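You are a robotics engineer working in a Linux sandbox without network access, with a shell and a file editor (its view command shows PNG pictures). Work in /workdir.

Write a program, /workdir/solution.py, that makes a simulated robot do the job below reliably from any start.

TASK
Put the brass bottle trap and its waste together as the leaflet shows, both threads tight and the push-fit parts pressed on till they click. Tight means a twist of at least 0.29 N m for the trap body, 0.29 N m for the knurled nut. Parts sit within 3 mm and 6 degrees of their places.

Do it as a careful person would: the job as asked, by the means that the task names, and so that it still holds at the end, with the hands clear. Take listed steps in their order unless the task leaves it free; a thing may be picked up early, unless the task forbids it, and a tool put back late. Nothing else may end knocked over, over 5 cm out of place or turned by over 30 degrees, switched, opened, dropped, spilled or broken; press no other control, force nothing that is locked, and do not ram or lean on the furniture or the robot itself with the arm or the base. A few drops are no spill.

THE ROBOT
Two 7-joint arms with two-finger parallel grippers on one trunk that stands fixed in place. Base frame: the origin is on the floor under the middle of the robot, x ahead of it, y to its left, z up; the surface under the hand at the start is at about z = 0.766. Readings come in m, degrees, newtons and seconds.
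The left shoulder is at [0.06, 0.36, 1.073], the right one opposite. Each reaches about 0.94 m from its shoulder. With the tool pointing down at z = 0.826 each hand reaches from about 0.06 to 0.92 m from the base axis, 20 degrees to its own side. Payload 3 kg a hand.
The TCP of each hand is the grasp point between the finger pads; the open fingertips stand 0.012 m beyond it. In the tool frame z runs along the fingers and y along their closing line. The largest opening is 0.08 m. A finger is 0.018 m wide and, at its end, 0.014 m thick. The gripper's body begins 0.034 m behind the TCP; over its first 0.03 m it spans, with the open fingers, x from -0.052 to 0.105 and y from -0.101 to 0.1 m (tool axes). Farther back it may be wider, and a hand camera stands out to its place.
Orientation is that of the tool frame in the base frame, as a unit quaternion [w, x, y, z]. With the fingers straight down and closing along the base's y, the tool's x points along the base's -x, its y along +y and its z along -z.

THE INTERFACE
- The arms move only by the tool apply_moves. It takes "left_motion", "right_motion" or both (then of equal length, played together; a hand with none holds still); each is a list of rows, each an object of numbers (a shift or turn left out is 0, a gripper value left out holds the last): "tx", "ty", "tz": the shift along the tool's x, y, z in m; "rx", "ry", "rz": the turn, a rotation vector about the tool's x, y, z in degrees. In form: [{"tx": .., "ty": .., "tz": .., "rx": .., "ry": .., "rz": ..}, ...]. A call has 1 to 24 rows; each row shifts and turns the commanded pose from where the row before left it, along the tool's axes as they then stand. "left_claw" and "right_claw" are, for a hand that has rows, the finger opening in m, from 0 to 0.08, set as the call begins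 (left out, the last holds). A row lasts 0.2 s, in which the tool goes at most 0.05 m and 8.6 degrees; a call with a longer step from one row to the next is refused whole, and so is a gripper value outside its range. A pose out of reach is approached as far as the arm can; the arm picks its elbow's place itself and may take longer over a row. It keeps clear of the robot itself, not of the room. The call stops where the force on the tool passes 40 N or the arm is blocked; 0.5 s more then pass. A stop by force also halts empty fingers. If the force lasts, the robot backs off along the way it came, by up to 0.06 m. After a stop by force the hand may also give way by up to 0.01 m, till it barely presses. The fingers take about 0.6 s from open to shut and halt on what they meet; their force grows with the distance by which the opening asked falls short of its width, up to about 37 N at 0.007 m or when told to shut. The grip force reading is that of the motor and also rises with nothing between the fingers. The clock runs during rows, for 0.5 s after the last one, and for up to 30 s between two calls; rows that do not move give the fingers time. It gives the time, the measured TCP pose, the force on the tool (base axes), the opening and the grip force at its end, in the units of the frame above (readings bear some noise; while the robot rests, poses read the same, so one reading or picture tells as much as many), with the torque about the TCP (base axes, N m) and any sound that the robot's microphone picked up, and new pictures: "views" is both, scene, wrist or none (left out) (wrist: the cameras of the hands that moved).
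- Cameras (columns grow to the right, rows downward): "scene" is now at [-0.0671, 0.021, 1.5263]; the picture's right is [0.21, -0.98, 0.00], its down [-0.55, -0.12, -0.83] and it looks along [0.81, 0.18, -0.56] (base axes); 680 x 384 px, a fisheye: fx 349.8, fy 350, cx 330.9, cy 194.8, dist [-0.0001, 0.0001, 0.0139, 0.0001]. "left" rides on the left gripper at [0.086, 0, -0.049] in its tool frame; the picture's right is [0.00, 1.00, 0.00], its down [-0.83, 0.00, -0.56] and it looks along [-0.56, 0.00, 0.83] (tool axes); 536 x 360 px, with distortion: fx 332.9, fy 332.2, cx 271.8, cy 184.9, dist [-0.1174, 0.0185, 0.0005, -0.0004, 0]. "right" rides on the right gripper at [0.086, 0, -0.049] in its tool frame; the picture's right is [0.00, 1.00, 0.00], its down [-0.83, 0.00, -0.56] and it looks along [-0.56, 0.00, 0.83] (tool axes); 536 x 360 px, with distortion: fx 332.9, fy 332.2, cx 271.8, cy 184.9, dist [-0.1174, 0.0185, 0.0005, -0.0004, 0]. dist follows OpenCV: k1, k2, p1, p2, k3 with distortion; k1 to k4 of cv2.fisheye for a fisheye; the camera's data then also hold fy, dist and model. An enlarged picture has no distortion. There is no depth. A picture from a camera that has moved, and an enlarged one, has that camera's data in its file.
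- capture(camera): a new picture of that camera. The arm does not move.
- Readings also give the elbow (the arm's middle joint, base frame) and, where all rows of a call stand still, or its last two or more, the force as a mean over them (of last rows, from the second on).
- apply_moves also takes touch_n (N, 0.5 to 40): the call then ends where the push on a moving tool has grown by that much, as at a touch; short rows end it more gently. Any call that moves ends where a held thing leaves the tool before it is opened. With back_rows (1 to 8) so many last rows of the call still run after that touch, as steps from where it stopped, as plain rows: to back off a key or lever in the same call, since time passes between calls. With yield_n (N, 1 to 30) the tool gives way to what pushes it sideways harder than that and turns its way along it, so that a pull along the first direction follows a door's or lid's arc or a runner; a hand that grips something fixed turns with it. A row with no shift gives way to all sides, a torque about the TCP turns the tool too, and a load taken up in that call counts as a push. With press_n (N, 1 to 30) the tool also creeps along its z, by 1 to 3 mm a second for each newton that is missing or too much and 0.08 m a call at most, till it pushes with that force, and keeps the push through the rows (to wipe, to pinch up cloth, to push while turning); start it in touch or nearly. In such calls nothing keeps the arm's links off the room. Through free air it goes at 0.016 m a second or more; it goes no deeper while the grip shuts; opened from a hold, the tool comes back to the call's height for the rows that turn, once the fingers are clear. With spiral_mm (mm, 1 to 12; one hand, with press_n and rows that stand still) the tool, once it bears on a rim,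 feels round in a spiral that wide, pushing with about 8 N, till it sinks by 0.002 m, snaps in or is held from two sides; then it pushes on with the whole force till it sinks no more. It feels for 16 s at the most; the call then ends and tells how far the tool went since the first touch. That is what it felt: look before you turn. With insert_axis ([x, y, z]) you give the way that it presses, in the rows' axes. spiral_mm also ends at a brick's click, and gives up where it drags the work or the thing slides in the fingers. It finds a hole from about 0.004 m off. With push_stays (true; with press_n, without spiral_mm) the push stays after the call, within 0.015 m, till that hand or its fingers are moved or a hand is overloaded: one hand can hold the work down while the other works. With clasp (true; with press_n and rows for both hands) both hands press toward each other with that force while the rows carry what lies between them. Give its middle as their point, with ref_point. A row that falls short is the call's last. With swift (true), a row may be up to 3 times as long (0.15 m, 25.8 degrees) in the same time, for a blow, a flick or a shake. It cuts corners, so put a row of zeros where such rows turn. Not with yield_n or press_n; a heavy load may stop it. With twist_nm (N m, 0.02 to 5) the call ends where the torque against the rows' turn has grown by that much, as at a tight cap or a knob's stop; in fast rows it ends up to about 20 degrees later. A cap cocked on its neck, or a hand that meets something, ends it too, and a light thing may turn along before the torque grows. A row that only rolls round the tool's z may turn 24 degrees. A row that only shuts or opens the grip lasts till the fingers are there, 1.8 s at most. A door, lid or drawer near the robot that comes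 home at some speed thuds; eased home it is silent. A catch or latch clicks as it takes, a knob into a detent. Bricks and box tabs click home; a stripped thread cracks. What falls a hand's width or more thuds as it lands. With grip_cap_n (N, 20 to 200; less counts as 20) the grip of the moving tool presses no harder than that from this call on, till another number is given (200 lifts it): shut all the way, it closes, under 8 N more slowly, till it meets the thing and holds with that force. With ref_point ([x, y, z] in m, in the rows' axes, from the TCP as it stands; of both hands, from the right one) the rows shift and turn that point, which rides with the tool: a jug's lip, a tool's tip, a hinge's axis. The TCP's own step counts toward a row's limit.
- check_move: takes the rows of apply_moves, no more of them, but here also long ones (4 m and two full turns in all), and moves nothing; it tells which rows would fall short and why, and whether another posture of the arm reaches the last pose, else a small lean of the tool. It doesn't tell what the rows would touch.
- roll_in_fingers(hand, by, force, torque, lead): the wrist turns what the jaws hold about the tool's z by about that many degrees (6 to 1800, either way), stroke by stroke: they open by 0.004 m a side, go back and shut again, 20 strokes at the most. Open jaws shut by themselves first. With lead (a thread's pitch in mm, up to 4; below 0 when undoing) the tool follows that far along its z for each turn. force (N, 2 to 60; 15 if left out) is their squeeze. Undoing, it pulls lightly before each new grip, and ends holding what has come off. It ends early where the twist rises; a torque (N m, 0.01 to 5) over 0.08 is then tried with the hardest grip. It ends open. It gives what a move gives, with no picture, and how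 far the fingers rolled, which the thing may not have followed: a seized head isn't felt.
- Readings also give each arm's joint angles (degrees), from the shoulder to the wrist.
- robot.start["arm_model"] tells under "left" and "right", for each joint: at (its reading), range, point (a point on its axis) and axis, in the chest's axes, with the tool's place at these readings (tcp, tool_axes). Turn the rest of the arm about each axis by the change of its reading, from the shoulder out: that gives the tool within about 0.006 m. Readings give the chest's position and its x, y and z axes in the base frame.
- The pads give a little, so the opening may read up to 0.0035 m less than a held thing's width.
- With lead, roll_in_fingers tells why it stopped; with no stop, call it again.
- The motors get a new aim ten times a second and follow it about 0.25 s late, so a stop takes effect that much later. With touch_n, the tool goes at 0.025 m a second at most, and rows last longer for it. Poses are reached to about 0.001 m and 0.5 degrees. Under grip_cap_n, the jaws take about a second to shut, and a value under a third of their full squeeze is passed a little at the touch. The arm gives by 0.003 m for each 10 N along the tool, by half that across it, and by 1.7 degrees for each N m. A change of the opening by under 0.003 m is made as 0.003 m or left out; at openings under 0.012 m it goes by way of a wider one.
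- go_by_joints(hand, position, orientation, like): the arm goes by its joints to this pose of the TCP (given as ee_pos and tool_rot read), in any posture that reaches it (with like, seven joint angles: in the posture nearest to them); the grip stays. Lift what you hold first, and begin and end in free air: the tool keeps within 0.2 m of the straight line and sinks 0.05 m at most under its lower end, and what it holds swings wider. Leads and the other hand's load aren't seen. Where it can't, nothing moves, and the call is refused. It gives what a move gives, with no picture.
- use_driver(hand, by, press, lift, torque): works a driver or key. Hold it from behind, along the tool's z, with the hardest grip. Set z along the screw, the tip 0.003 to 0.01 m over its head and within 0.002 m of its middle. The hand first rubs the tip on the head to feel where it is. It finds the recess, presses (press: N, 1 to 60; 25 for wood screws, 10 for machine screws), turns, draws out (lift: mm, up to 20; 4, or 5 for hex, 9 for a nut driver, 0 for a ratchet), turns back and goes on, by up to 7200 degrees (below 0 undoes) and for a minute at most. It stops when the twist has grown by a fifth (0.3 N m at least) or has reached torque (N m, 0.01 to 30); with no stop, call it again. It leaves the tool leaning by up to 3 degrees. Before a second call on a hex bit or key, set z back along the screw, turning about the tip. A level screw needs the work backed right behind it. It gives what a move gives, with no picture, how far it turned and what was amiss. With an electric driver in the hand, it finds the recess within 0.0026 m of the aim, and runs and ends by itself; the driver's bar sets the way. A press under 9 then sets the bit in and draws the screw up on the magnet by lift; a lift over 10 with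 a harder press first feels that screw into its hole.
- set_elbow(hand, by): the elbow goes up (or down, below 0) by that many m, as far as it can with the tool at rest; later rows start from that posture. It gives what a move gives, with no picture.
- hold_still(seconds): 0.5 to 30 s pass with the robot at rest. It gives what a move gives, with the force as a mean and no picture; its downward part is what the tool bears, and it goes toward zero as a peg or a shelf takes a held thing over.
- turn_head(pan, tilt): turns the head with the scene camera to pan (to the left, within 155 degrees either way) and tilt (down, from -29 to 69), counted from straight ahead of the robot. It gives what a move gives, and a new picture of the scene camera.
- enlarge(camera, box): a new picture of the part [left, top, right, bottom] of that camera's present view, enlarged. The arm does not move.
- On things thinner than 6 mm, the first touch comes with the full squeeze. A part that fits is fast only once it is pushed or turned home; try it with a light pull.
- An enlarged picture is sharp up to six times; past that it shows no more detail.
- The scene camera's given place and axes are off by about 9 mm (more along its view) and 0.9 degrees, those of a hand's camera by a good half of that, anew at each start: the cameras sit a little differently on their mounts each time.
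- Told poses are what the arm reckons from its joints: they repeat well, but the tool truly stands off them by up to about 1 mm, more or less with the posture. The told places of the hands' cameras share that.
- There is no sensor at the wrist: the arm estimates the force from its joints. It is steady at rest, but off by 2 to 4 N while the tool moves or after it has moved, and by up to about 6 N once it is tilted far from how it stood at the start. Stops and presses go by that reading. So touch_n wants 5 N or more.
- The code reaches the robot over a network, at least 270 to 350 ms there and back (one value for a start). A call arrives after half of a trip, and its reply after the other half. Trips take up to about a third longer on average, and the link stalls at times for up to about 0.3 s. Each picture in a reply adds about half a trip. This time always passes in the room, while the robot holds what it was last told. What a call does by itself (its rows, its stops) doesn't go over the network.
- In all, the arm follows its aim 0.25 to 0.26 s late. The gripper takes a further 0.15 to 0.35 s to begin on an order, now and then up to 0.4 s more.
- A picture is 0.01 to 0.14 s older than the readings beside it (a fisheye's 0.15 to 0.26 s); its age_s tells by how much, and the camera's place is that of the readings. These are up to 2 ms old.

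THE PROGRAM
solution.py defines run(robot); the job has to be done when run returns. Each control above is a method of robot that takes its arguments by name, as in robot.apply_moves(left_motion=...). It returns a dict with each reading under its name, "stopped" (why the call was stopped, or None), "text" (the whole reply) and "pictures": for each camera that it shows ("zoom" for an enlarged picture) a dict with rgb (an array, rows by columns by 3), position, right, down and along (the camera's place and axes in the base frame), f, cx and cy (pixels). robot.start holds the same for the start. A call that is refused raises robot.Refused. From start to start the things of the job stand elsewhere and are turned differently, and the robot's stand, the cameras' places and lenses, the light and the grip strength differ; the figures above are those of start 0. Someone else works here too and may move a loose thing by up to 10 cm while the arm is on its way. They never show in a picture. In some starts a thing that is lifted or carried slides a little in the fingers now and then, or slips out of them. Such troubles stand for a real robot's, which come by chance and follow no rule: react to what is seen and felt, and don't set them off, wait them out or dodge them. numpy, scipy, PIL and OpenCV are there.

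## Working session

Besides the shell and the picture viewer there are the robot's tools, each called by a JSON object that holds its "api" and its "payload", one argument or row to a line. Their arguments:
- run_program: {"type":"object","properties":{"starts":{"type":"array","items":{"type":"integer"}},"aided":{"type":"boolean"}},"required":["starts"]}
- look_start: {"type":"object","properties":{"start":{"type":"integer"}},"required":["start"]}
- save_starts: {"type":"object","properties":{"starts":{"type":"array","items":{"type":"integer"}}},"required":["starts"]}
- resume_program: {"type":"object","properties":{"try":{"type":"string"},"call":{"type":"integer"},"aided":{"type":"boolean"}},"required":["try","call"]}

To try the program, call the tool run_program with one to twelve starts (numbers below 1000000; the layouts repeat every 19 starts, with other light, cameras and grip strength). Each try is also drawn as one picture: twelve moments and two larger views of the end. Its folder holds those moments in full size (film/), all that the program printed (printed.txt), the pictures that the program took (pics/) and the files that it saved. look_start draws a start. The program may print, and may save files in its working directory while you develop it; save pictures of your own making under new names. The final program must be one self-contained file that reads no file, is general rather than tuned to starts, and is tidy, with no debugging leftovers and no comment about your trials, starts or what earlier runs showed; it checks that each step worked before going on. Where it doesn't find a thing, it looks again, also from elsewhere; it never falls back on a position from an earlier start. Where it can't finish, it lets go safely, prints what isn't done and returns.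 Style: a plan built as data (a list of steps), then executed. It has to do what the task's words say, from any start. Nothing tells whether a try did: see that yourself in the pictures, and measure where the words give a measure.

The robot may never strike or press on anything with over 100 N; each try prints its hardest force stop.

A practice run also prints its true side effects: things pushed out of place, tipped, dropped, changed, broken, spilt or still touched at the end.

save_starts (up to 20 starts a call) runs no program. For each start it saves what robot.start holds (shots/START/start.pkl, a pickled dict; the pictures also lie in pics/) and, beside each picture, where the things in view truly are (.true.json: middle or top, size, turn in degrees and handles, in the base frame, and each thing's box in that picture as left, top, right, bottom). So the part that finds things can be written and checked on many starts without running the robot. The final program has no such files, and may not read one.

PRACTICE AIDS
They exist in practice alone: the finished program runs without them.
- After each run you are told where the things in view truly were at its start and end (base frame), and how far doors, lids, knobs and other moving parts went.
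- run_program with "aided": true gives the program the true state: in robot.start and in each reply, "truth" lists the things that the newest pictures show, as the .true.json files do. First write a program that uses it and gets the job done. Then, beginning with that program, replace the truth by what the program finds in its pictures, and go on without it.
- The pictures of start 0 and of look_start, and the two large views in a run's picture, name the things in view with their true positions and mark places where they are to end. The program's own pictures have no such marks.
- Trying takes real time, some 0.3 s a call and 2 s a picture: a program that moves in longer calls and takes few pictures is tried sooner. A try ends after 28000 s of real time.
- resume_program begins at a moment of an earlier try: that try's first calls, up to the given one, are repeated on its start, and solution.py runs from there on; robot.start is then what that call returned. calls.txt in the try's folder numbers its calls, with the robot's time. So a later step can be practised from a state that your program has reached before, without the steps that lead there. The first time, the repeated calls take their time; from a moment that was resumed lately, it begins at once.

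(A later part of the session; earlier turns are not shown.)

```bash
cd /workdir; cat src/c_vision.py src/d_room.py
```

```text
# ---------------------------------------------------------------- seeing

BINS = 12
# A colour is a range of blue over red (1 for grey) and a range of brightness (1 for the median).
COLOURS = {"brass": ((0, 0.5), (0, 9)), "blue": ((1.5, 99), (0, 9)),
           "white": ((0.8, 1.25), (1.1, 9)), "dark": ((0.7, 1.5), (0, 0.7))}


class View:
    """An enlarged picture, with the pose of its camera and that camera's blue over red for grey."""

    def __init__(self, picture, correction, grey):
        self.rgb = picture["rgb"]
        self.grey = grey
        self.told = camera_pose(picture)
        self.camera = self.told @ correction
        self.f = picture["f"]
        self.centre = np.array([picture["cx"], picture["cy"]])
        self.size = np.array(self.rgb.shape[1::-1])
        self.maps = {}

    @property
    def eye(self):
        return self.camera[:3, 3]

    def project(self, points):
        local = apply(inverse(self.camera), points)
        return self.centre + self.f * local[..., :2] / np.maximum(local[..., 2:], MM)

    def shows(self, points):
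        pixels = self.project(points)
        return ((pixels > 2) & (pixels < self.size - 3)).all(axis=-1)

    def coloured(self, colour):
        """The mask of the pixels of a colour."""
        image = cv2.GaussianBlur(self.rgb.astype(np.float32) + 3, (0, 0), 1)
        tint, light = image[..., 2] / image[..., 0] / self.grey, image[..., 0] / np.median(image[..., 0])
        (cold, warm), (dim, bright) = COLOURS[colour]
        return ((tint > cold) & (tint < warm) & (light > dim) & (light < bright)).astype(np.uint8)

    def share(self, mask, points):
        """The share of the points (along the last axis but one) that fall on the mask."""
        pixels = np.clip(np.round(self.project(points)), 0, self.size - 1).astype(int)
        return (mask[pixels[..., 1], pixels[..., 0]] * self.shows(points)).mean(axis=-1)

    def blank(self, mask, solids):
        """Clear the mask where the solids stand."""
        for shape, pose in solids:
            pixels = self.project(apply(pose, shape.skin(shape.reach / 8)))
            cv2.fillConvexPoly(mask, cv2.convexHull(np.clip(pixels, -2e4, 2e4).astype(np.int32)), 0)

    def edge_maps(self, blur):
        """For each edge direction, how clearly each pixel shows such an edge; stacked."""
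        if blur not in self.maps:
            image = cv2.GaussianBlur(np.log(self.rgb.astype(np.float32) + 25), (0, 0), blur)
            gx, gy = cv2.Sobel(image, -1, 1, 0) / 8, cv2.Sobel(image, -1, 0, 1) / 8
            xx, xy, yy = (gx * gx).sum(2), (gx * gy).sum(2), (gy * gy).sum(2)
            energy = xx + yy + 1e-9
            weight = np.sqrt(energy) / (np.sqrt(energy) + 0.024 / blur ** 0.8)
            angles = np.arange(BINS) * np.pi / BINS
            self.maps[blur] = np.vstack([
                weight * cv2.pow((c * c * xx + 2 * c * s * xy + s * s * yy) / energy, 6)
                for c, s in np.c_[np.cos(angles), np.sin(angles)].astype(np.float32)])
        return self.maps[blur]

    def agreement(self, pixels, normals, blur):
        """How well each of several outlines (rows of pixels) lies on edges, from 0 to 1."""
        layer = np.round(np.arctan2(normals[:, 1], normals[:, 0]) * BINS / np.pi) % BINS
        height = len(self.rgb)
        rows = np.clip(pixels[..., 1], 0, height - 1) + (layer * height).astype(np.float32)
        return np.concatenate([
            cv2.remap(self.edge_maps(blur), np.ascontiguousarray(pixels[i:i + 30000, :, 0]),
                      rows[i:i + 30000], cv2.INTER_LINEAR).mean(axis=1)
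            for i in range(0, len(rows), 30000)])


def camera_pose(picture):
    pose = shift(picture["position"])
    axes = np.array([picture["right"], picture["down"], picture["along"]]).T
    pose[:3, :3] = Rotation.from_matrix(axes).as_matrix()
    return pose


def unhidden(view, points, solids):
    """Which of the points none of the solids hides from the camera."""
    seen = np.ones(len(points), bool)
    for shape, pose in solids:
        local = apply(inverse(pose), points[seen]).astype(np.float32)
        ways = unit(apply(inverse(pose), view.eye) - local).astype(np.float32)
        nearest = ((shape.centre - local) * ways).sum(axis=1)
        first = np.maximum(nearest - shape.reach, 0.5 * MM)[:, None]
        steps = (first + np.arange(0, 2 * shape.reach, 0.6 * MM)).astype(np.float32)
        seen[seen] = ~shape.holds(local[:, None] + steps[..., None] * ways[:, None]).any(axis=1)
    return seen


def outline(view, part, pose, blockers, gap):
    """The part's visible edge points, about gap pixels apart, and their normals in the picture."""
    step = gap * np.linalg.norm(part.middle(pose) - view.eye) / view.f
    points, tangents = [], []
    for shape, place in part.solids(pose):
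        local, ways = shape.edges(apply(inverse(place), view.eye), step)
        points.append(apply(place, local))
        tangents.append(ways @ place[:3, :3].T)
    points, tangents = np.vstack(points), np.vstack(tangents)
    seen = view.shows(points)
    seen[seen] = unhidden(view, points[seen], part.solids(pose) + list(blockers))
    points, tangents = points[seen], tangents[seen]
    ways = view.project(points + 1e-4 * tangents) - view.project(points)
    return points, unit(ways[:, ::-1] * [-1, 1] + 1e-9)


def slide(way, span):
    """A freedom of a fit: a shift along a direction, by up to span either way."""
    return np.r_[way, 0, 0, 0], span


def swing(axis, span, lever=np.zeros(3)):
    """A freedom of a fit: a turn about an axis, from which a lever leads to the part's middle."""
    return np.r_[np.cross(np.radians(axis), lever), axis], span


def level(span):
    return [slide(X, span), slide(Y, span)]


def leaning(span):
    return [swing(X, span), swing(Y, span)]


def search(view, part, pose, freedoms, blur, blockers=(), rounds=0):
    """The best pose on a grid over the freedoms, then refined in so many rounds; with its score."""
    points, normals = outline(view, part, pose, blockers, 3 + 1.5 * blur)
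    if len(points) < 25:
        return 0.0, pose
    twists = np.array([twist for twist, _ in freedoms])
    middle = part.middle(pose)
    speeds = twists[:, None, :3] + np.cross(np.radians(twists[:, None, 3:]), points - middle)
    pixels = view.project(points)
    slopes = (view.project(points + 1e-5 * speeds) - pixels) / 1e-5
    steps = 0.9 * blur / np.sqrt(((slopes * normals).sum(axis=2) ** 2).mean(axis=1) + 1e-6)
    counts = [int(span / step + 0.5) for (_, span), step in zip(freedoms, steps)]
    grid = np.stack(np.meshgrid(*[np.arange(-n, n + 1) for n in counts]), -1).reshape(-1, len(counts))
    around = np.array(list(itertools.product((0, -1, 1), repeat=len(counts))))
    limits = np.array([span for _, span in freedoms]) + 2 * steps
    flat = slopes.reshape(len(counts), -1).astype(np.float32)
    best = np.zeros(len(counts))
    for _ in range(rounds + 1):
        trials = np.clip(best + grid * steps, -limits, limits)
        moved = (trials.astype(np.float32) @ flat).reshape(len(trials), -1, 2) + pixels.astype(np.float32)
        scores = view.agreement(moved, normals, blur)
        if not grid[scores.argmax()].any() or grid is not around:
            steps = steps / 2
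        best, grid = trials[scores.argmax()], around
    twist = best @ twists
    return float(scores.max()), shift(twist[:3]) @ turn(twist[3:], middle) @ pose


def scale_of(view, part, point):
    """Half the size of the part at a point, in pixels."""
    return view.f * part.shape.reach / np.linalg.norm(point - view.eye)


def blurs_for(view, part, point):
    scale = scale_of(view, part, point)
    return (4, 2) if scale > 80 else (2,) if scale > 40 else (1.2,)


def fit(view, part, pose, freedoms, blockers=()):
    """Fit the part's outline to the picture, from coarse to fine. Gives the score and the pose."""
    for blur in blurs_for(view, part, part.middle(pose)):
        _, pose = search(view, part, pose, freedoms, blur, blockers, rounds=6)
        freedoms = [(twist, span / 6) for twist, span in freedoms]
    return search(view, part, pose, freedoms, 1.2, blockers, rounds=10)


def better(likely, possible):
    """Of two fits the likely one, unless the other is clearly better."""
    return possible if possible[0] > likely[0] + 0.06 else likely


def scan(view, part, spots, mask):
    """Fits of the part, upright or at rest on its side, at those spots where the mask suits it."""
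    gaps = cv2.distanceTransform(1 - mask, cv2.DIST_L2, 3)
    middles = spots + Z * part.shape.height / 3
    spots = spots[view.share(gaps < scale_of(view, part, spots.mean(axis=0)), middles[:, None]) > 0]
    if not len(spots):
        return []
    hits = []
    skin = part.shape.skin(part.shape.reach / 6)
    for lean in (0, *part.rests):
        for heading in range(0, 360, 20) if lean or part.extra else [0]:
            rest = part.resting(lean, heading)
            sample = shift(spots.mean(axis=0)) @ rest
            seen = apply(rest, skin[unhidden(view, apply(sample, skin), [(part.shape, sample)])])
            fills = view.share(gaps < 1.5, spots[:, None] + seen[::len(seen) // 30 + 1])
            for i in peaks(spots, fills):
                blur = blurs_for(view, part, spots[i])[0]
                hits.append((fills[i], *search(view, part, shift(spots[i]) @ rest, level(0.008), blur)))
    best = []
    for fill, _, pose in sorted(hits, key=lambda hit: -hit[0] * hit[1]):
        if len(best) < 8 and all(np.linalg.norm(part.middle(pose) - part.middle(other)) > 0.02
                                 or pose[:3, 2] @ other[:3, 2] < 0.8 for _, other in best):
            score, pose = fit(view, part, pose, lying_freely(part, pose, 0.004))
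            best.append((score * fill ** 0.5, pose))
    return best


def lying_freely(part, pose, span):
    """The freedoms of a part that rests on a level surface."""
    return level(span) + ([swing(Z, 12)] if lean_of(pose) > 10 or part.extra else [])


def peaks(spots, fills):
    """The indices of the best filled spots, well apart from each other."""
    fills = fills.copy()
    while fills.max() > 0.6:
        best = fills.argmax()
        fills[np.linalg.norm(spots - spots[best], axis=1) < 0.03] = 0
        yield best


def calibrate(sightings, guess):
    """A camera's error on its mount and the place of a point, from sightings of that point.

    A sighting is the told pose of the camera and where the point was seen in its frame.
    """
    def correction(unknowns):
        return shift(unknowns[:3] * MM) @ turn(unknowns[3:6])

    def misses(unknowns):
        point = guess + unknowns[6:] * MM
        rows = [unknowns[:3] / 30, unknowns[3:6] / 3]
        for told, seen in sightings:
            miss = (apply(inverse(told @ correction(unknowns)), point) - seen) / MM
            rows.append(miss - 0.7 * unit(seen) * (miss @ unit(seen)))
        return np.concatenate(rows)

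    result = least_squares(misses, np.zeros(9))
    return correction(result.x), guess + result.x[6:] * MM, abs(result.fun[6:]).max() * MM


# ---------------------------------------------------------------- the room and the arms

COUNTER_HEIGHT = 0.766
# In the kit's frame: the origin is on the board under the bottle, x points at the leaflet.
COUNTER = Block((-355, 350), (-385, 900), (-800, -9))
BOARD = Block((-100, 210), (-370, 210), (-9, 0))
LEAFLET = Block((0, 100), (-370, 50), (0, 320)), shift(X * 0.0945) @ turn(Y * 21.3)
KEEP_OUT = [
    Block((-90, 350), (228, 900), (-9, 38)),       # small toiletries beside the board
    Block((-150, 350), (295, 900), (-9, 60)),
    Block((100, 350), (300, 900), (-9, 275)),      # tall bottles
    Block((212, 350), (-385, 900), (-9, 140)),     # jugs behind the board
    Block((190, 350), (-24, 900), (535, 1500)),    # wall cupboard
    Block((350, 900), (-900, 900), (-800, 1500)),  # walls
    Block((-900, 900), (-900, -685), (-800, 1500))]
TRUNK = Block((-300, 110), (-170, 170), (0, 1650))

# In the tool's frame.
FINGERTIP = 0.012
HAND_BODY = np.vstack([block.skin(0.013) for block in (
    Block((-22, 22), (-102, 102), (-50, -34)), Block((-32, 32), (-102, 102), (-105, -50)),
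    Block((-52, -32), (-18, 18), (-100, -48)), Block((66, 106), (-20, 20), (-69, -30)))])


def fingers(opening):
    """The two fingers at an opening, as solids in the tool's frame."""
    return [(block, turn(Z * side) @ shift(Y * opening / 2)) for side in (0, 180) for block in (
        Block((-9, 9), (0, 15.5), (3, 12)), Block((-9, 9), (0, 20), (-8, 3)),
        Block((-10.5, 10.5), (0, 27), (-34, -8)))]


def hand_balls(opening, load=None):
    """The hand and what it holds, as points in the tool's frame with a margin for each."""
    groups = [(HAND_BODY, 4 * MM)]
    groups += [(apply(pose, block.skin(0.01)), MM / 2) for block, pose in fingers(opening)]
    if load:
        groups += [(apply(pose, shape.skin(0.012)), 2 * MM) for shape, pose in load[0].solids(load[1])]
    return (np.vstack([points for points, _ in groups]),
            np.concatenate([np.full(len(points), margin) for points, margin in groups]))


class Room:
    """Where the kit and its parts are, and what the arms have to keep clear of."""

    def __init__(self, kit):
        self.kit = kit
        self.loose = {}
        self.fitted = {BOTTLE: np.eye(4)}

    def pose_of(self, part):
        return self.kit @ self.fitted[part] if part in self.fitted else self.loose[part]

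    def on_axis(self, height, heading=0.0):
        """The pose of an upright part on the trap's axis, with its foot at a height in mm."""
        return self.kit @ shift(Z * height * MM) @ turn(Z * heading)

    def height_of(self, pose):
        return (pose[2, 3] - self.kit[2, 3]) / MM

    def stack(self, but=None):
        return [solid for part in self.fitted if part is not but
                for solid in part.solids(self.pose_of(part))]

    def ground(self, points):
        """The points on the stand, the board or the counter that lie under these points."""
        local = apply(inverse(self.kit), points)
        local[..., 2] = COUNTER.high[2]
        for block in (BOARD, STAND):
            over = ((local > block.low) & (local < block.high))[..., :2].all(axis=-1)
            local[..., 2] = np.where(over, block.high[2], local[..., 2])
        return apply(self.kit, local)

    def spots(self):
        """A grid of the places where a loose part can be."""
        local = np.mgrid[-0.34:0.22:0.004, -0.38:0.33:0.004, 0:1].reshape(3, -1).T
        block, pose = LEAFLET
        return self.ground(apply(self.kit, local[block.distance(apply(inverse(pose), local)) > 0.008]))

    def solids(self, snug):
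        """All solids, each with whether the hand may come close to it."""
        yield from ((block, self.kit, True) for block in (COUNTER, BOARD))
        yield from ((block, self.kit, False) for block in KEEP_OUT)
        yield LEAFLET[0], self.kit @ LEAFLET[1], False
        yield TRUNK, np.eye(4), False
        for part in (*self.fitted, *self.loose):
            yield from ((*solid, part in snug) for solid in part.solids(self.pose_of(part)))

    def clearance(self, points, margins, snug=()):
        """The least free gap round each set of balls; close work counts only where it touches."""
        least = np.full(points.shape[:-2], 0.1)
        centres = points.mean(axis=-2)
        reach = (np.linalg.norm(points - centres[..., None, :], axis=-1) + margins).max(axis=-1)
        for shape, pose, close in self.solids(snug):
            near = shape.distance(apply(inverse(pose), centres)) < reach + 0.05
            gaps = (shape.distance(apply(inverse(pose), points[near])) - margins).min(axis=-1)
            least[near] = np.minimum(least[near], np.where(close & (gaps >= 0), 0.1, gaps))
        return least

    def hand_clearance(self, poses, balls, snug=()):
        points = balls[0] @ np.swapaxes(poses[..., :3, :3], -1, -2) + poses[..., None, :3, 3]
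        return self.clearance(points, balls[1], snug)


class Arm:
    """The kinematics of one arm, for many postures (rows of joint angles) at once."""

    RADII = np.array([75, 75, 75, 70, 60, 50, 70, 65, 65, 65, 58]) * MM
    EASY = np.array([15, 10, 0, 105, 0, 65, -20])

    def __init__(self, model, chest):
        self.zero = np.array(model["at"])
        self.low, self.high = np.array(model["range"]).T
        self.points = apply(chest, np.array(model["point"]))
        self.axes = unit(np.array(model["axis"])) @ chest[:3, :3].T
        self.tool = shift(model["tcp"])
        self.tool[:3, :3] = Rotation.from_matrix(np.array(model["tool_axes"]).T).as_matrix()
        self.tool = chest @ self.tool
        spread = np.array([60, 45, 75, 45, 120, 55, 130]) * np.random.default_rng(0).uniform(-1, 1, (24, 7))
        spread[:3, :6], spread[:3, 6] = 0, (-110, 0, 80)
        self.seeds = self.EASY + spread

    def forward(self, joints):
        """The tool's pose, and a point on and the direction of each joint's axis."""
        turned, moved = np.eye(3) * np.ones((len(joints), 1, 1)), np.zeros((len(joints), 3))
        points, axes = [], []
        for point, axis, angle in zip(self.points, self.axes, (joints - self.zero).T):
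            points.append(turned @ point + moved)
            axes.append(turned @ axis)
            turned = turned @ Rotation.from_rotvec(angle[:, None] * axis, degrees=True).as_matrix()
            moved = points[-1] - turned @ point
        chain = np.eye(4) * np.ones((len(joints), 1, 1))
        chain[:, :3, :3], chain[:, :3, 3] = turned, moved
        return chain @ self.tool, np.stack(points, axis=1), np.stack(axes, axis=1)

    def solve(self, goals, joints, rounds):
        """The postures nearest to the given ones that reach the goals, and whether they do."""
        for _ in range(rounds):
            tools, points, axes = self.forward(joints)
            turns = Rotation.from_matrix(goals[:, :3, :3] @ np.swapaxes(tools[:, :3, :3], 1, 2))
            misses = np.c_[goals[:, :3, 3] - tools[:, :3, 3], turns.as_rotvec() / 4]
            slopes = np.concatenate([np.cross(axes, tools[:, None, :3, 3] - points), axes / 4], axis=2)
            weights = np.linalg.solve(np.swapaxes(slopes, 1, 2) @ slopes + 3e-4 * np.eye(6), misses[..., None])
            steps = np.degrees(slopes @ weights)[..., 0]
            steps /= np.maximum(1, abs(steps).max(axis=1, keepdims=True) / 17)
            joints = np.clip(joints + steps, self.low, self.high)
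        return joints, np.linalg.norm(misses, axis=1) < MM

    def follow(self, paths, joints, rounds=14):
        """The postures along each path of poses, and whether the whole path is reached."""
        postures, reached = [], True
        for goals in np.swapaxes(paths, 0, 1):
            joints, there = self.solve(goals, joints, 14 if postures else rounds)
            postures.append(joints)
            reached = reached & there
        return np.stack(postures, axis=1), reached

    def play(self, postures):
        """How far the joints stay from their stops."""
        return np.minimum(postures - self.low, self.high - postures).min(axis=-1)

    def balls(self, postures):
        """The middles of the balls of RADII that cover the links from the elbow on."""
        tools, points, axes = self.forward(postures.reshape(-1, 7))
        elbow, wrist, side, back = points[:, 3], points[:, 4], axes[:, 5], -tools[:, :3, 2]
        up = axes[:, 4] * np.sign(((elbow - wrist) * axes[:, 4]).sum(axis=1, keepdims=True))
        balls = [points[:, 2], elbow + 0.04 * axes[:, 3], elbow - 0.04 * axes[:, 3], wrist + 0.25 * up,
                 wrist + 0.17 * up + 0.05 * side, wrist + 0.09 * up + 0.08 * side, wrist + 0.075 * side,
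                 wrist - 0.01 * side, *(tools[:, :3, 3] + back * way for way in (0.232, 0.167, 0.125))]
        return np.stack(balls, axis=1).reshape(*postures.shape[:-1], -1, 3)


@dataclass
class Option:
    """A way of doing something: the tool's poses, its cost and, once solved, the first posture."""
    cost: float
    path: list
    joints: np.ndarray = None


def best_option(room, arm, options, balls, snug=(), limit=np.inf):
    """The cheapest option under the limit that the arm can follow with room to spare, or None."""
    options = [option for option in options if option.cost < limit]
    if not options:
        return None
    paths = np.array([option.path for option in options])
    gaps = room.hand_clearance(paths, balls, snug).min(axis=1)
    costs = np.array([option.cost for option in options]) + 2 * np.clip(1 - gaps / 0.02, 0, 1)
    order = [i for i in np.argsort(costs) if gaps[i] >= 0]
    best = None
    while order and costs[order[0]] < limit:
        batch, order = np.repeat(order[:8], len(arm.seeds)), order[8:]
        seeds = np.resize(arm.seeds, (len(batch), 7))
        postures, reached = arm.follow(paths[batch], seeds, rounds=35)
        play = arm.play(postures).min(axis=1)
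        gap = room.clearance(arm.balls(postures), arm.RADII).min(axis=1)
        totals = (costs[batch] + 3 * np.clip(1 - play / 30, 0, 1) + 1.5 * np.clip(1 - gap / 0.04, 0, 1)
                  + (((postures - arm.EASY) / (arm.high - arm.low)) ** 2).sum(axis=2).mean(axis=1))
        smooth = abs(np.diff(postures[..., :6], axis=1)).max(axis=(1, 2), initial=0) < 50
        totals[~(reached & smooth & (play > 8) & (gap > 0))] = np.inf
        i = totals.argmin()
        if totals[i] < limit:
            limit = totals[i]
            best = Option(limit, options[batch[i]].path, postures[i, 0])
    return best


def clear_routes(room, arm, joints, start, goal, goal_joints, balls):
    """Routes between two poses, the lowest first: straight up, across by joints, straight down.

    A route is given as the two ends of its crossing and the posture at the second one.
    """
    low = min(start[2, 3], goal[2, 3])
    lifts = np.array([[-back * room.kit[:3, 0] + Z * max(0, low + rise - end[2, 3]) for end in (start, goal)]
                      for back in (0, 0.08) for rise in (0, 0.03, 0.06, 0.1, 0.15, 0.2, 0.26, 0.32)])
    legs, usable = [], True
    for end, posture, ways in ((start, joints, lifts[:, 0]), (goal, goal_joints, lifts[:, 1])):
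        paths = np.array([[shift(way * share) @ end for share in np.linspace(0, 1, 5)] for way in ways])
        postures, reached = arm.follow(paths, np.tile(posture, (len(ways), 1)))
        usable = usable & reached & (arm.play(postures[:, -1]) > min(8, arm.play(posture) - 1))
        legs.append(postures)
    crossing = np.linspace(legs[0][:, -1], legs[1][:, -1], 22, axis=1)
    postures = np.concatenate([legs[0], crossing, legs[1][:, ::-1]], axis=1)
    tools = arm.forward(postures.reshape(-1, 7))[0].reshape(*postures.shape[:2], 4, 4)
    gaps = np.minimum(room.hand_clearance(tools, balls),
                      room.clearance(arm.balls(postures), arm.RADII))
    wanted = np.minimum(0.015, np.linspace(gaps[:, 0], gaps[:, -1], gaps.shape[1], axis=1) - 2 * MM)
    wanted[:, :5], wanted[:, -5:] = np.minimum(0.002, gaps[:, :1] - MM), np.minimum(0.002, gaps[:, -1:] - MM)
    usable = usable & (gaps > wanted).all(axis=1)
    return [(shift(up) @ start, shift(down) @ goal, posture)
            for (up, down), posture in zip(lifts[usable], legs[1][usable, -1])]
```

```bash
cd /workdir; cat src/e_hand.py src/f_job.py
```

```text
# ---------------------------------------------------------------- cameras and hands

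ROW = "tx", "ty", "tz", "rx", "ry", "rz"


class Camera:
    def __init__(self, robot, name):
        self.robot, self.name = robot, name
        self.lens = robot.start["pictures"][name]
        image = self.lens["rgb"] + 3.0
        self.grey = np.percentile(image[..., 2] / image[..., 0], 70)
        self.correction = np.eye(4)

    def look(self, pose, points):
        """An enlarged picture of the points, from the camera at a pose."""
        local = apply(inverse(pose), points)
        across = np.hypot(local[:, :1], local[:, 1:2]) + 1e-9
        reach = np.arctan2(across, local[:, 2:])
        if self.lens["model"] != "fisheye":
            reach = reach + reach ** 3 / 4
        pixels = [self.lens["cx"], self.lens["cy"]] + self.lens["f"] * reach * local[:, :2] / across
        size = np.array(self.lens["rgb"].shape[1::-1])
        low = np.clip(pixels.min(axis=0), 0, size - 60)
        high = np.clip(pixels.max(axis=0), low + 60, size)
        reply = self.robot.enlarge(camera=self.name, box=[int(edge) for edge in (*low, *high)])
        return View(reply["pictures"]["zoom"], self.correction, self.grey)


class Hand:
    """One arm with its gripper and camera. It keeps track of the pose last asked of it."""

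    def __init__(self, robot, side):
        self.robot, self.side, self.reply = robot, side, robot.start
        chest = shift(robot.start["chest position"])
        chest[:3, :3] = np.array(robot.start["chest axes"]).T
        self.arm = Arm(robot.start["arm_model"][side], chest)
        self.camera = Camera(robot, side)
        self.mount = inverse(self.measured) @ camera_pose(self.camera.lens)
        self.rest = tool_pose([0.33, 0.43 if side == "left" else -0.43, 1.08])
        self.pose = self.measured
        self.opening = self.reading("gripper_width")
        self.load = None
        self.sounds = []

    def reading(self, name):
        return np.array(self.reply[f"{self.side}_{name}"], float)

    @property
    def measured(self):
        pose = shift(self.reading("ee_pos"))
        pose[:3, :3] = Rotation.from_quat(np.roll(self.reading("tool_rot"), -1)).as_matrix()
        return pose

    @property
    def joints(self):
        return self.reading("joint angles")

    def solids(self):
        """The fingers, and the part between them, as things that hide others."""
        held = self.load[0].solids(self.load[1]) if self.load else []
        return [(shape, self.measured @ pose) for shape, pose in fingers(self.reading("gripper_width")) + held]

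    def look(self, centre, radius):
        """An enlarged picture of a ball."""
        camera = self.measured @ self.mount
        return self.camera.look(camera, centre + radius * circle(1, 0.3) @ camera[:3, :3].T)

    def note(self, reply, goal):
        """Take in the reply to a move. Tells whether a guard ended it; other stops are trouble."""
        self.reply, stop = reply, reply["stopped"] or ""
        self.sounds += [line for line in reply["text"].splitlines() if line.startswith("heard")]
        way, measured = goal[:3, 3] - self.pose[:3, 3], self.measured
        if "row's line" in stop and way.any():
            goal = shift(unit(way) * (unit(way) @ (measured - goal)[:3, 3])) @ goal
        elif stop or np.linalg.norm((measured - goal)[:3, 3]) > 0.015:
            goal = measured
        self.pose = goal
        if self.load and ("left the tool" in stop or self.reading("gripper_width") < self.load[0].width * MM / 3):
            self.load = None
            raise Trouble("it slipped out of the fingers")
        if stop and "asked" not in stop:
            raise Trouble(f"the {self.side} hand was stopped: {stop}")
        return bool(stop)

    def play(self, poses, **options):
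        """Go through the poses, one row each. Tells whether a guard ended the move."""
        for first in range(0, len(poses), 24):
            batch = poses[first:first + 24]
            steps = [inverse(one) @ other for one, other in zip([self.pose, *batch], batch)]
            rows = [dict(zip(ROW, np.r_[step[:3, 3], rotation_of(step)].round(7).tolist())) for step in steps]
            reply = self.robot.apply_moves(**{f"{self.side}_motion": rows}, **options)
            if self.note(reply, batch[-1]):
                return True
        return False

    def glide(self, goal, step=0.04, **options):
        """Go straight to a pose, in rows of at most a step."""
        way, rotation = (goal - self.pose)[:3, 3], rotation_of(goal @ inverse(self.pose))
        count = int(max(np.linalg.norm(way) / step, np.linalg.norm(rotation) / 8)) + 1
        return self.play([shift(way * share) @ turn(rotation * share, self.pose[:3, 3]) @ self.pose
                          for share in np.arange(1, count + 1) / count], **options)

    def feel(self, goal, force, step=0.002):
        """Go toward a pose till something resists with a force. Tells whether something did."""
        before = None
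        while self.glide(goal, step, touch_n=force):
            if before is not None and np.linalg.norm(self.measured[:3, 3] - before) < MM:
                return True
            before = self.measured[:3, 3]
        return False

    def swing_to(self, goal, joints):
        """Go to a pose by the joints."""
        rotation = np.roll(Rotation.from_matrix(goal[:3, :3]).as_quat(), 1)
        self.note(self.robot.go_by_joints(hand=self.side, position=goal[:3, 3].tolist(),
                                          orientation=rotation.tolist(), like=joints.tolist()), goal)

    def open(self, width):
        self.load = None
        if abs(width - self.opening) > MM:
            self.opening = width
            self.play([self.pose], **{f"{self.side}_claw": float(width)})

    def shut(self, force=200):
        """Shut the fingers, and give the width of what they hold."""
        self.opening = 0.0
        self.play([self.pose], grip_cap_n=force, **{f"{self.side}_claw": 0.0})
        return float(self.reading("gripper_width"))


# ---------------------------------------------------------------- the work

GOOD_FIT = 0.48
HEAD_POSES = (0, 48), (25, 45), (-25, 45), (0, 32), (0, 62)
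# Views of the bottle that tell a hand camera's error: yaw, shift toward the robot, height.
CALIBRATION_VIEWS = (0, 0.05, 0.215), (-60, 0, 0.165), (60, 0, 0.165), (0, 0, 0.12)
YAWS = range(-180, 180, 15)


class Bench:
    """Getting about and finding things."""

    def __init__(self, robot):
        self.robot = robot
        self.hands = [Hand(robot, side) for side in ("left", "right")]
        self.hand = self.hands[0]
        self.head = Camera(robot, "scene")
        self.head_pose = None
        self.room = None
        self.misses = []

    def choose(self, options, opening, snug=(), hands=None):
        """Make the hand that is best for one of the options the working one; give that option."""
        best = None
        for hand in hands or sorted(self.hands, key=lambda hand: hand is not self.hand):
            limit = best.cost - 0.4 if best else np.inf
            option = best_option(self.room, hand.arm, options, hand_balls(opening), snug, limit)
            if option:
                best, chosen = option, hand
        if best is None:
            raise Trouble("neither hand can get there")
        self.hand = chosen
        return best

    def cross(self, hand, goal, joints):
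        """Take a hand to a pose by a clear route, if there is one."""
        balls = hand_balls(hand.reading("gripper_width"), hand.load)
        for up, over, posture in clear_routes(self.room, hand.arm, hand.joints, hand.pose, goal, joints, balls)[:4]:
            if not np.allclose(up, hand.pose):
                hand.glide(up)
            try:
                hand.swing_to(over, posture)
            except self.robot.Refused:
                continue
            if not np.allclose(over, goal):
                hand.glide(goal)
            return True
        return False

    def park(self, hand):
        if np.linalg.norm((hand.pose - hand.rest)[:3, 3]) < 0.01:
            return
        if self.room is None:
            hand.glide(hand.rest)
            return
        joints = hand.arm.solve(hand.rest[None], hand.arm.seeds[1:2], 40)[0][0]
        for way in (-hand.pose[:3, 2], Z, -self.room.kit[:3, 0]):
            if self.cross(hand, hand.rest, joints):
                return
            hand.glide(shift(0.05 * way) @ hand.pose, touch_n=12)
        raise Trouble(f"the {hand.side} hand finds no way back")

    def park_both(self):
        for hand in self.hands:
            self.park(hand)

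    def travel(self, option):
        """Take the working hand to the beginning of an option, with the other one out of the way."""
        self.park(self.hands[self.hand is self.hands[0]])
        if not self.cross(self.hand, option.path[0], option.joints):
            self.park(self.hand)
            if not self.cross(self.hand, option.path[0], option.joints):
                raise Trouble("there is no clear way")

    def look_down_on(self, point, radius, height=0.08, yaw=0):
        """A picture of a point from a hand that goes over it."""
        options = [Option(abs(wrapped(turned - yaw)) / 90 + abs(tilt) / 30,
                          [tool_pose(point, turned, tilt) @ shift(-Z * height)])
                   for turned in YAWS for tilt in (0, 20, -20)]
        self.travel(self.choose(options, 0.08))
        return self.hand.look(point, radius)

    def find_kit(self):
        """Find the bottle in its stand with the head camera."""
        self.park_both()
        spots = np.mgrid[0.25:1.0:0.006, -0.7:0.7:0.006, 0:1].reshape(3, -1).T
        spots[:, 2] = COUNTER_HEIGHT - COUNTER.high[2]
        for pan, tilt in HEAD_POSES:
            self.turn_head(pan, tilt)
            view = self.head.look(self.head_pose, apply(self.head_pose, circle(1, 0.3) * 0.48 + Z))
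            score, pose = max(scan(view, BOTTLE, spots, view.coloured("brass")),
                              key=lambda hit: hit[0], default=(0, None))
            if score > 0.4:
                self.room = Room(shift(pose[:3, 3]) @ turn(Z * ((heading_of(pose[:3, 0]) + 45) % 90 - 45)))
                return
        raise Trouble("the bottle is nowhere to be seen")

    def turn_head(self, pan, tilt):
        reply = self.robot.turn_head(pan=float(pan), tilt=float(tilt))
        self.head_pose = camera_pose(reply["pictures"]["scene"])

    def measure_kit(self):
        """Measure the bottle's place and each hand camera's error; the height comes from a touch."""
        for hand in self.hands[::-1]:
            views = [self.view_bottle(hand, *where) for where in CALIBRATION_VIEWS]
            for span in (0.02, 0.004):
                self.calibrate_from(hand, views, span)
        lift = self.touch_bottle()
        self.room.kit = shift(Z * lift) @ self.room.kit
        for hand in self.hands:
            hand.camera.correction = shift(hand.mount[:3, :3].T @ Z * -lift) @ hand.camera.correction

    def view_bottle(self, hand, yaw, back, height):
        room = self.room
        inward = unit(apply(inverse(room.kit), hand.arm.points[0]) * [1, 1, 0])
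        options = [Option(abs(turned) / 60 + pull / 0.04,
                          [room.kit @ tool_pose(Z * height - X * back + inward * pull, yaw + turned)])
                   for turned in (0, 20, -20) for pull in (0, 0.02, 0.04, 0.06)]
        self.travel(self.choose(options, 0.08, hands=[hand]))
        view = hand.look(BOTTLE.middle(room.kit), 0.065 + back)
        if back:
            score, room.kit = fit(view, BOTTLE, room.kit, level(back))
            if score < 0.3:
                raise Trouble("the hand camera does not see the bottle")
        return view

    def calibrate_from(self, hand, views, span):
        room, sightings, headings = self.room, [], []
        middle = BOTTLE.middle(room.kit)
        for view in views:
            view.camera = view.told @ hand.camera.correction
            freedoms = level(span) + [slide(unit(middle - view.eye), 0.7 * span), swing(Z, 2)]
            _, pose = fit(view, BOTTLE, room.kit, freedoms)
            sightings.append((view.told, apply(inverse(view.camera), BOTTLE.middle(pose))))
            headings.append(heading_of(pose[:3, 0]))
        correction, point, miss = calibrate(sightings, middle)
        if miss > span:
            raise Trouble("the views of the bottle disagree")
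        hand.camera.correction = shift(hand.mount[:3, :3].T @ Z * (point - middle)[2]) @ correction
        room.kit = shift([*point[:2], room.kit[2, 3]]) @ turn(Z * np.median(headings))

    def touch_bottle(self):
        """Feel the bottle's rim with the fingertips; tell how much higher it is than thought."""
        rim = BOTTLE.shape.height + FINGERTIP
        options = [Option(abs(yaw) / 90, [self.room.kit @ tool_pose(Z * (rim + 0.02), yaw)]) for yaw in YAWS]
        self.travel(self.choose(options, 0.03))
        self.hand.open(0.03)
        above = self.hand.pose
        touched = self.hand.feel(shift(-Z * 0.045) @ above, 6)
        height = self.hand.measured[2, 3] - 0.4 * MM
        self.hand.glide(above)
        if not touched:
            raise Trouble("the bottle's rim was not felt")
        return height - rim - self.room.kit[2, 3]

    def find_parts(self):
        self.survey([self.overview()], LOOSE_PARTS)

    def overview(self):
        """The head camera's picture of the work place, set right by the bottle in it."""
        self.park_both()
        spots = self.room.spots()
        way = spots.mean(axis=0) - self.head_pose[:3, 3]
        self.turn_head(heading_of(way), 90 - np.degrees(np.arccos(-unit(way)[2])))
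        view = self.head.look(self.head_pose, spots[::7])
        score, pose = fit(view, BOTTLE, self.room.kit, level(0.05), self.room.stack(but=BOTTLE))
        if score > 0.35:
            view.camera = shift((self.room.kit - pose)[:3, 3]) @ view.camera
        return view

    def survey(self, views, parts):
        """Note where the parts are: the best fits go first, and no two share a place in a picture."""
        room, hits, spots = self.room, [], self.room.spots()
        free = {view: np.ones(view.rgb.shape[:2], np.uint8) for view in views}
        for view in views:
            view.blank(free[view], [(part.shape, room.pose_of(part)) for part in room.fitted])
            for part in parts:
                room.loose.pop(part, None)
                mask = view.coloured(part.colour) * free[view]
                for score, pose in scan(view, part, spots + Z * part.pedestal * MM, mask):
                    misses = sum(other is part and np.linalg.norm(point - part.middle(pose)) < 0.02
                                 for other, point in self.misses)
                    hits.append((score - 0.15 * misses, part, pose, view))
        for score, part, pose, view in sorted(hits, key=lambda hit: -hit[0]):
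            skin = apply(pose, part.shape.skin(0.005))
            if score > 0.33 and part not in room.loose and view.share(free[view], skin) > 0.5:
                room.loose[part] = pose
                for other in views:
                    other.blank(free[other], part.solids(pose))

    def find(self, part):
        """Look for a part with the head camera and, failing that, with the hands all round."""
        alike = [other for other in LOOSE_PARTS if other.colour == part.colour and other not in self.room.fitted]
        views = [self.overview()]
        self.survey(views, alike)
        for x, y, yaw in (0.05, -0.08, 70), (0.05, 0.1, -70), (0, -0.26, 0), (-0.2, -0.2, 0), (-0.2, 0.15, 0):
            if part in self.room.loose:
                return
            known = dict(self.room.loose)
            view = self.look_down_on(apply(self.room.kit, np.array([x, y, 0])), 0.3, 0.28, yaw)
            self.survey([view], [part])
            self.room.loose.update(known)
        if part not in self.room.loose:
            raise Trouble("it is nowhere to be seen")

    def examine(self, part):
        """Fit a loose part anew in a close picture; forget its place if it is not there."""
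        room, hand = self.room, self.hand
        guess = room.loose.pop(part)
        view = hand.look(part.middle(guess), part.shape.reach + 0.025 + 0.02 * bool(part.extra))
        blockers = hand.solids() + room.stack()
        hit = fit(view, part, guess, lying_freely(part, guess, 0.02), blockers)
        if hit[0] < GOOD_FIT + 0.07:
            spots = room.spots() + Z * part.pedestal * MM
            spots = spots[np.linalg.norm((spots - part.middle(guess))[:, :2], axis=1) < 0.04]
            for _, pose in scan(view, part, spots, view.coloured(part.colour))[:4]:
                hit = better(hit, fit(view, part, pose, lying_freely(part, pose, 0.004), blockers))
        depth = slide(unit(part.middle(hit[1]) - view.eye), 0.014)
        score, pose = better(hit, fit(view, part, hit[1], level(0.003) + [depth] + leaning(8), blockers))
        if score < GOOD_FIT:
            self.misses.append((part, part.middle(guess)))
            return None
        room.loose[part] = pose
        return pose

    def locate_trap(self, view, part):
        """Set the trap's axis by a fitted part in a close picture. Tells whether it was seen."""
        room = self.room
        pose = room.pose_of(part)
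        score, seen = fit(view, part, pose, level(0.006), self.hand.solids() + room.stack(but=part))
        if score > 0.4:
            room.kit = shift((seen - pose)[:3, 3]) @ room.kit
        return score > 0.4
```

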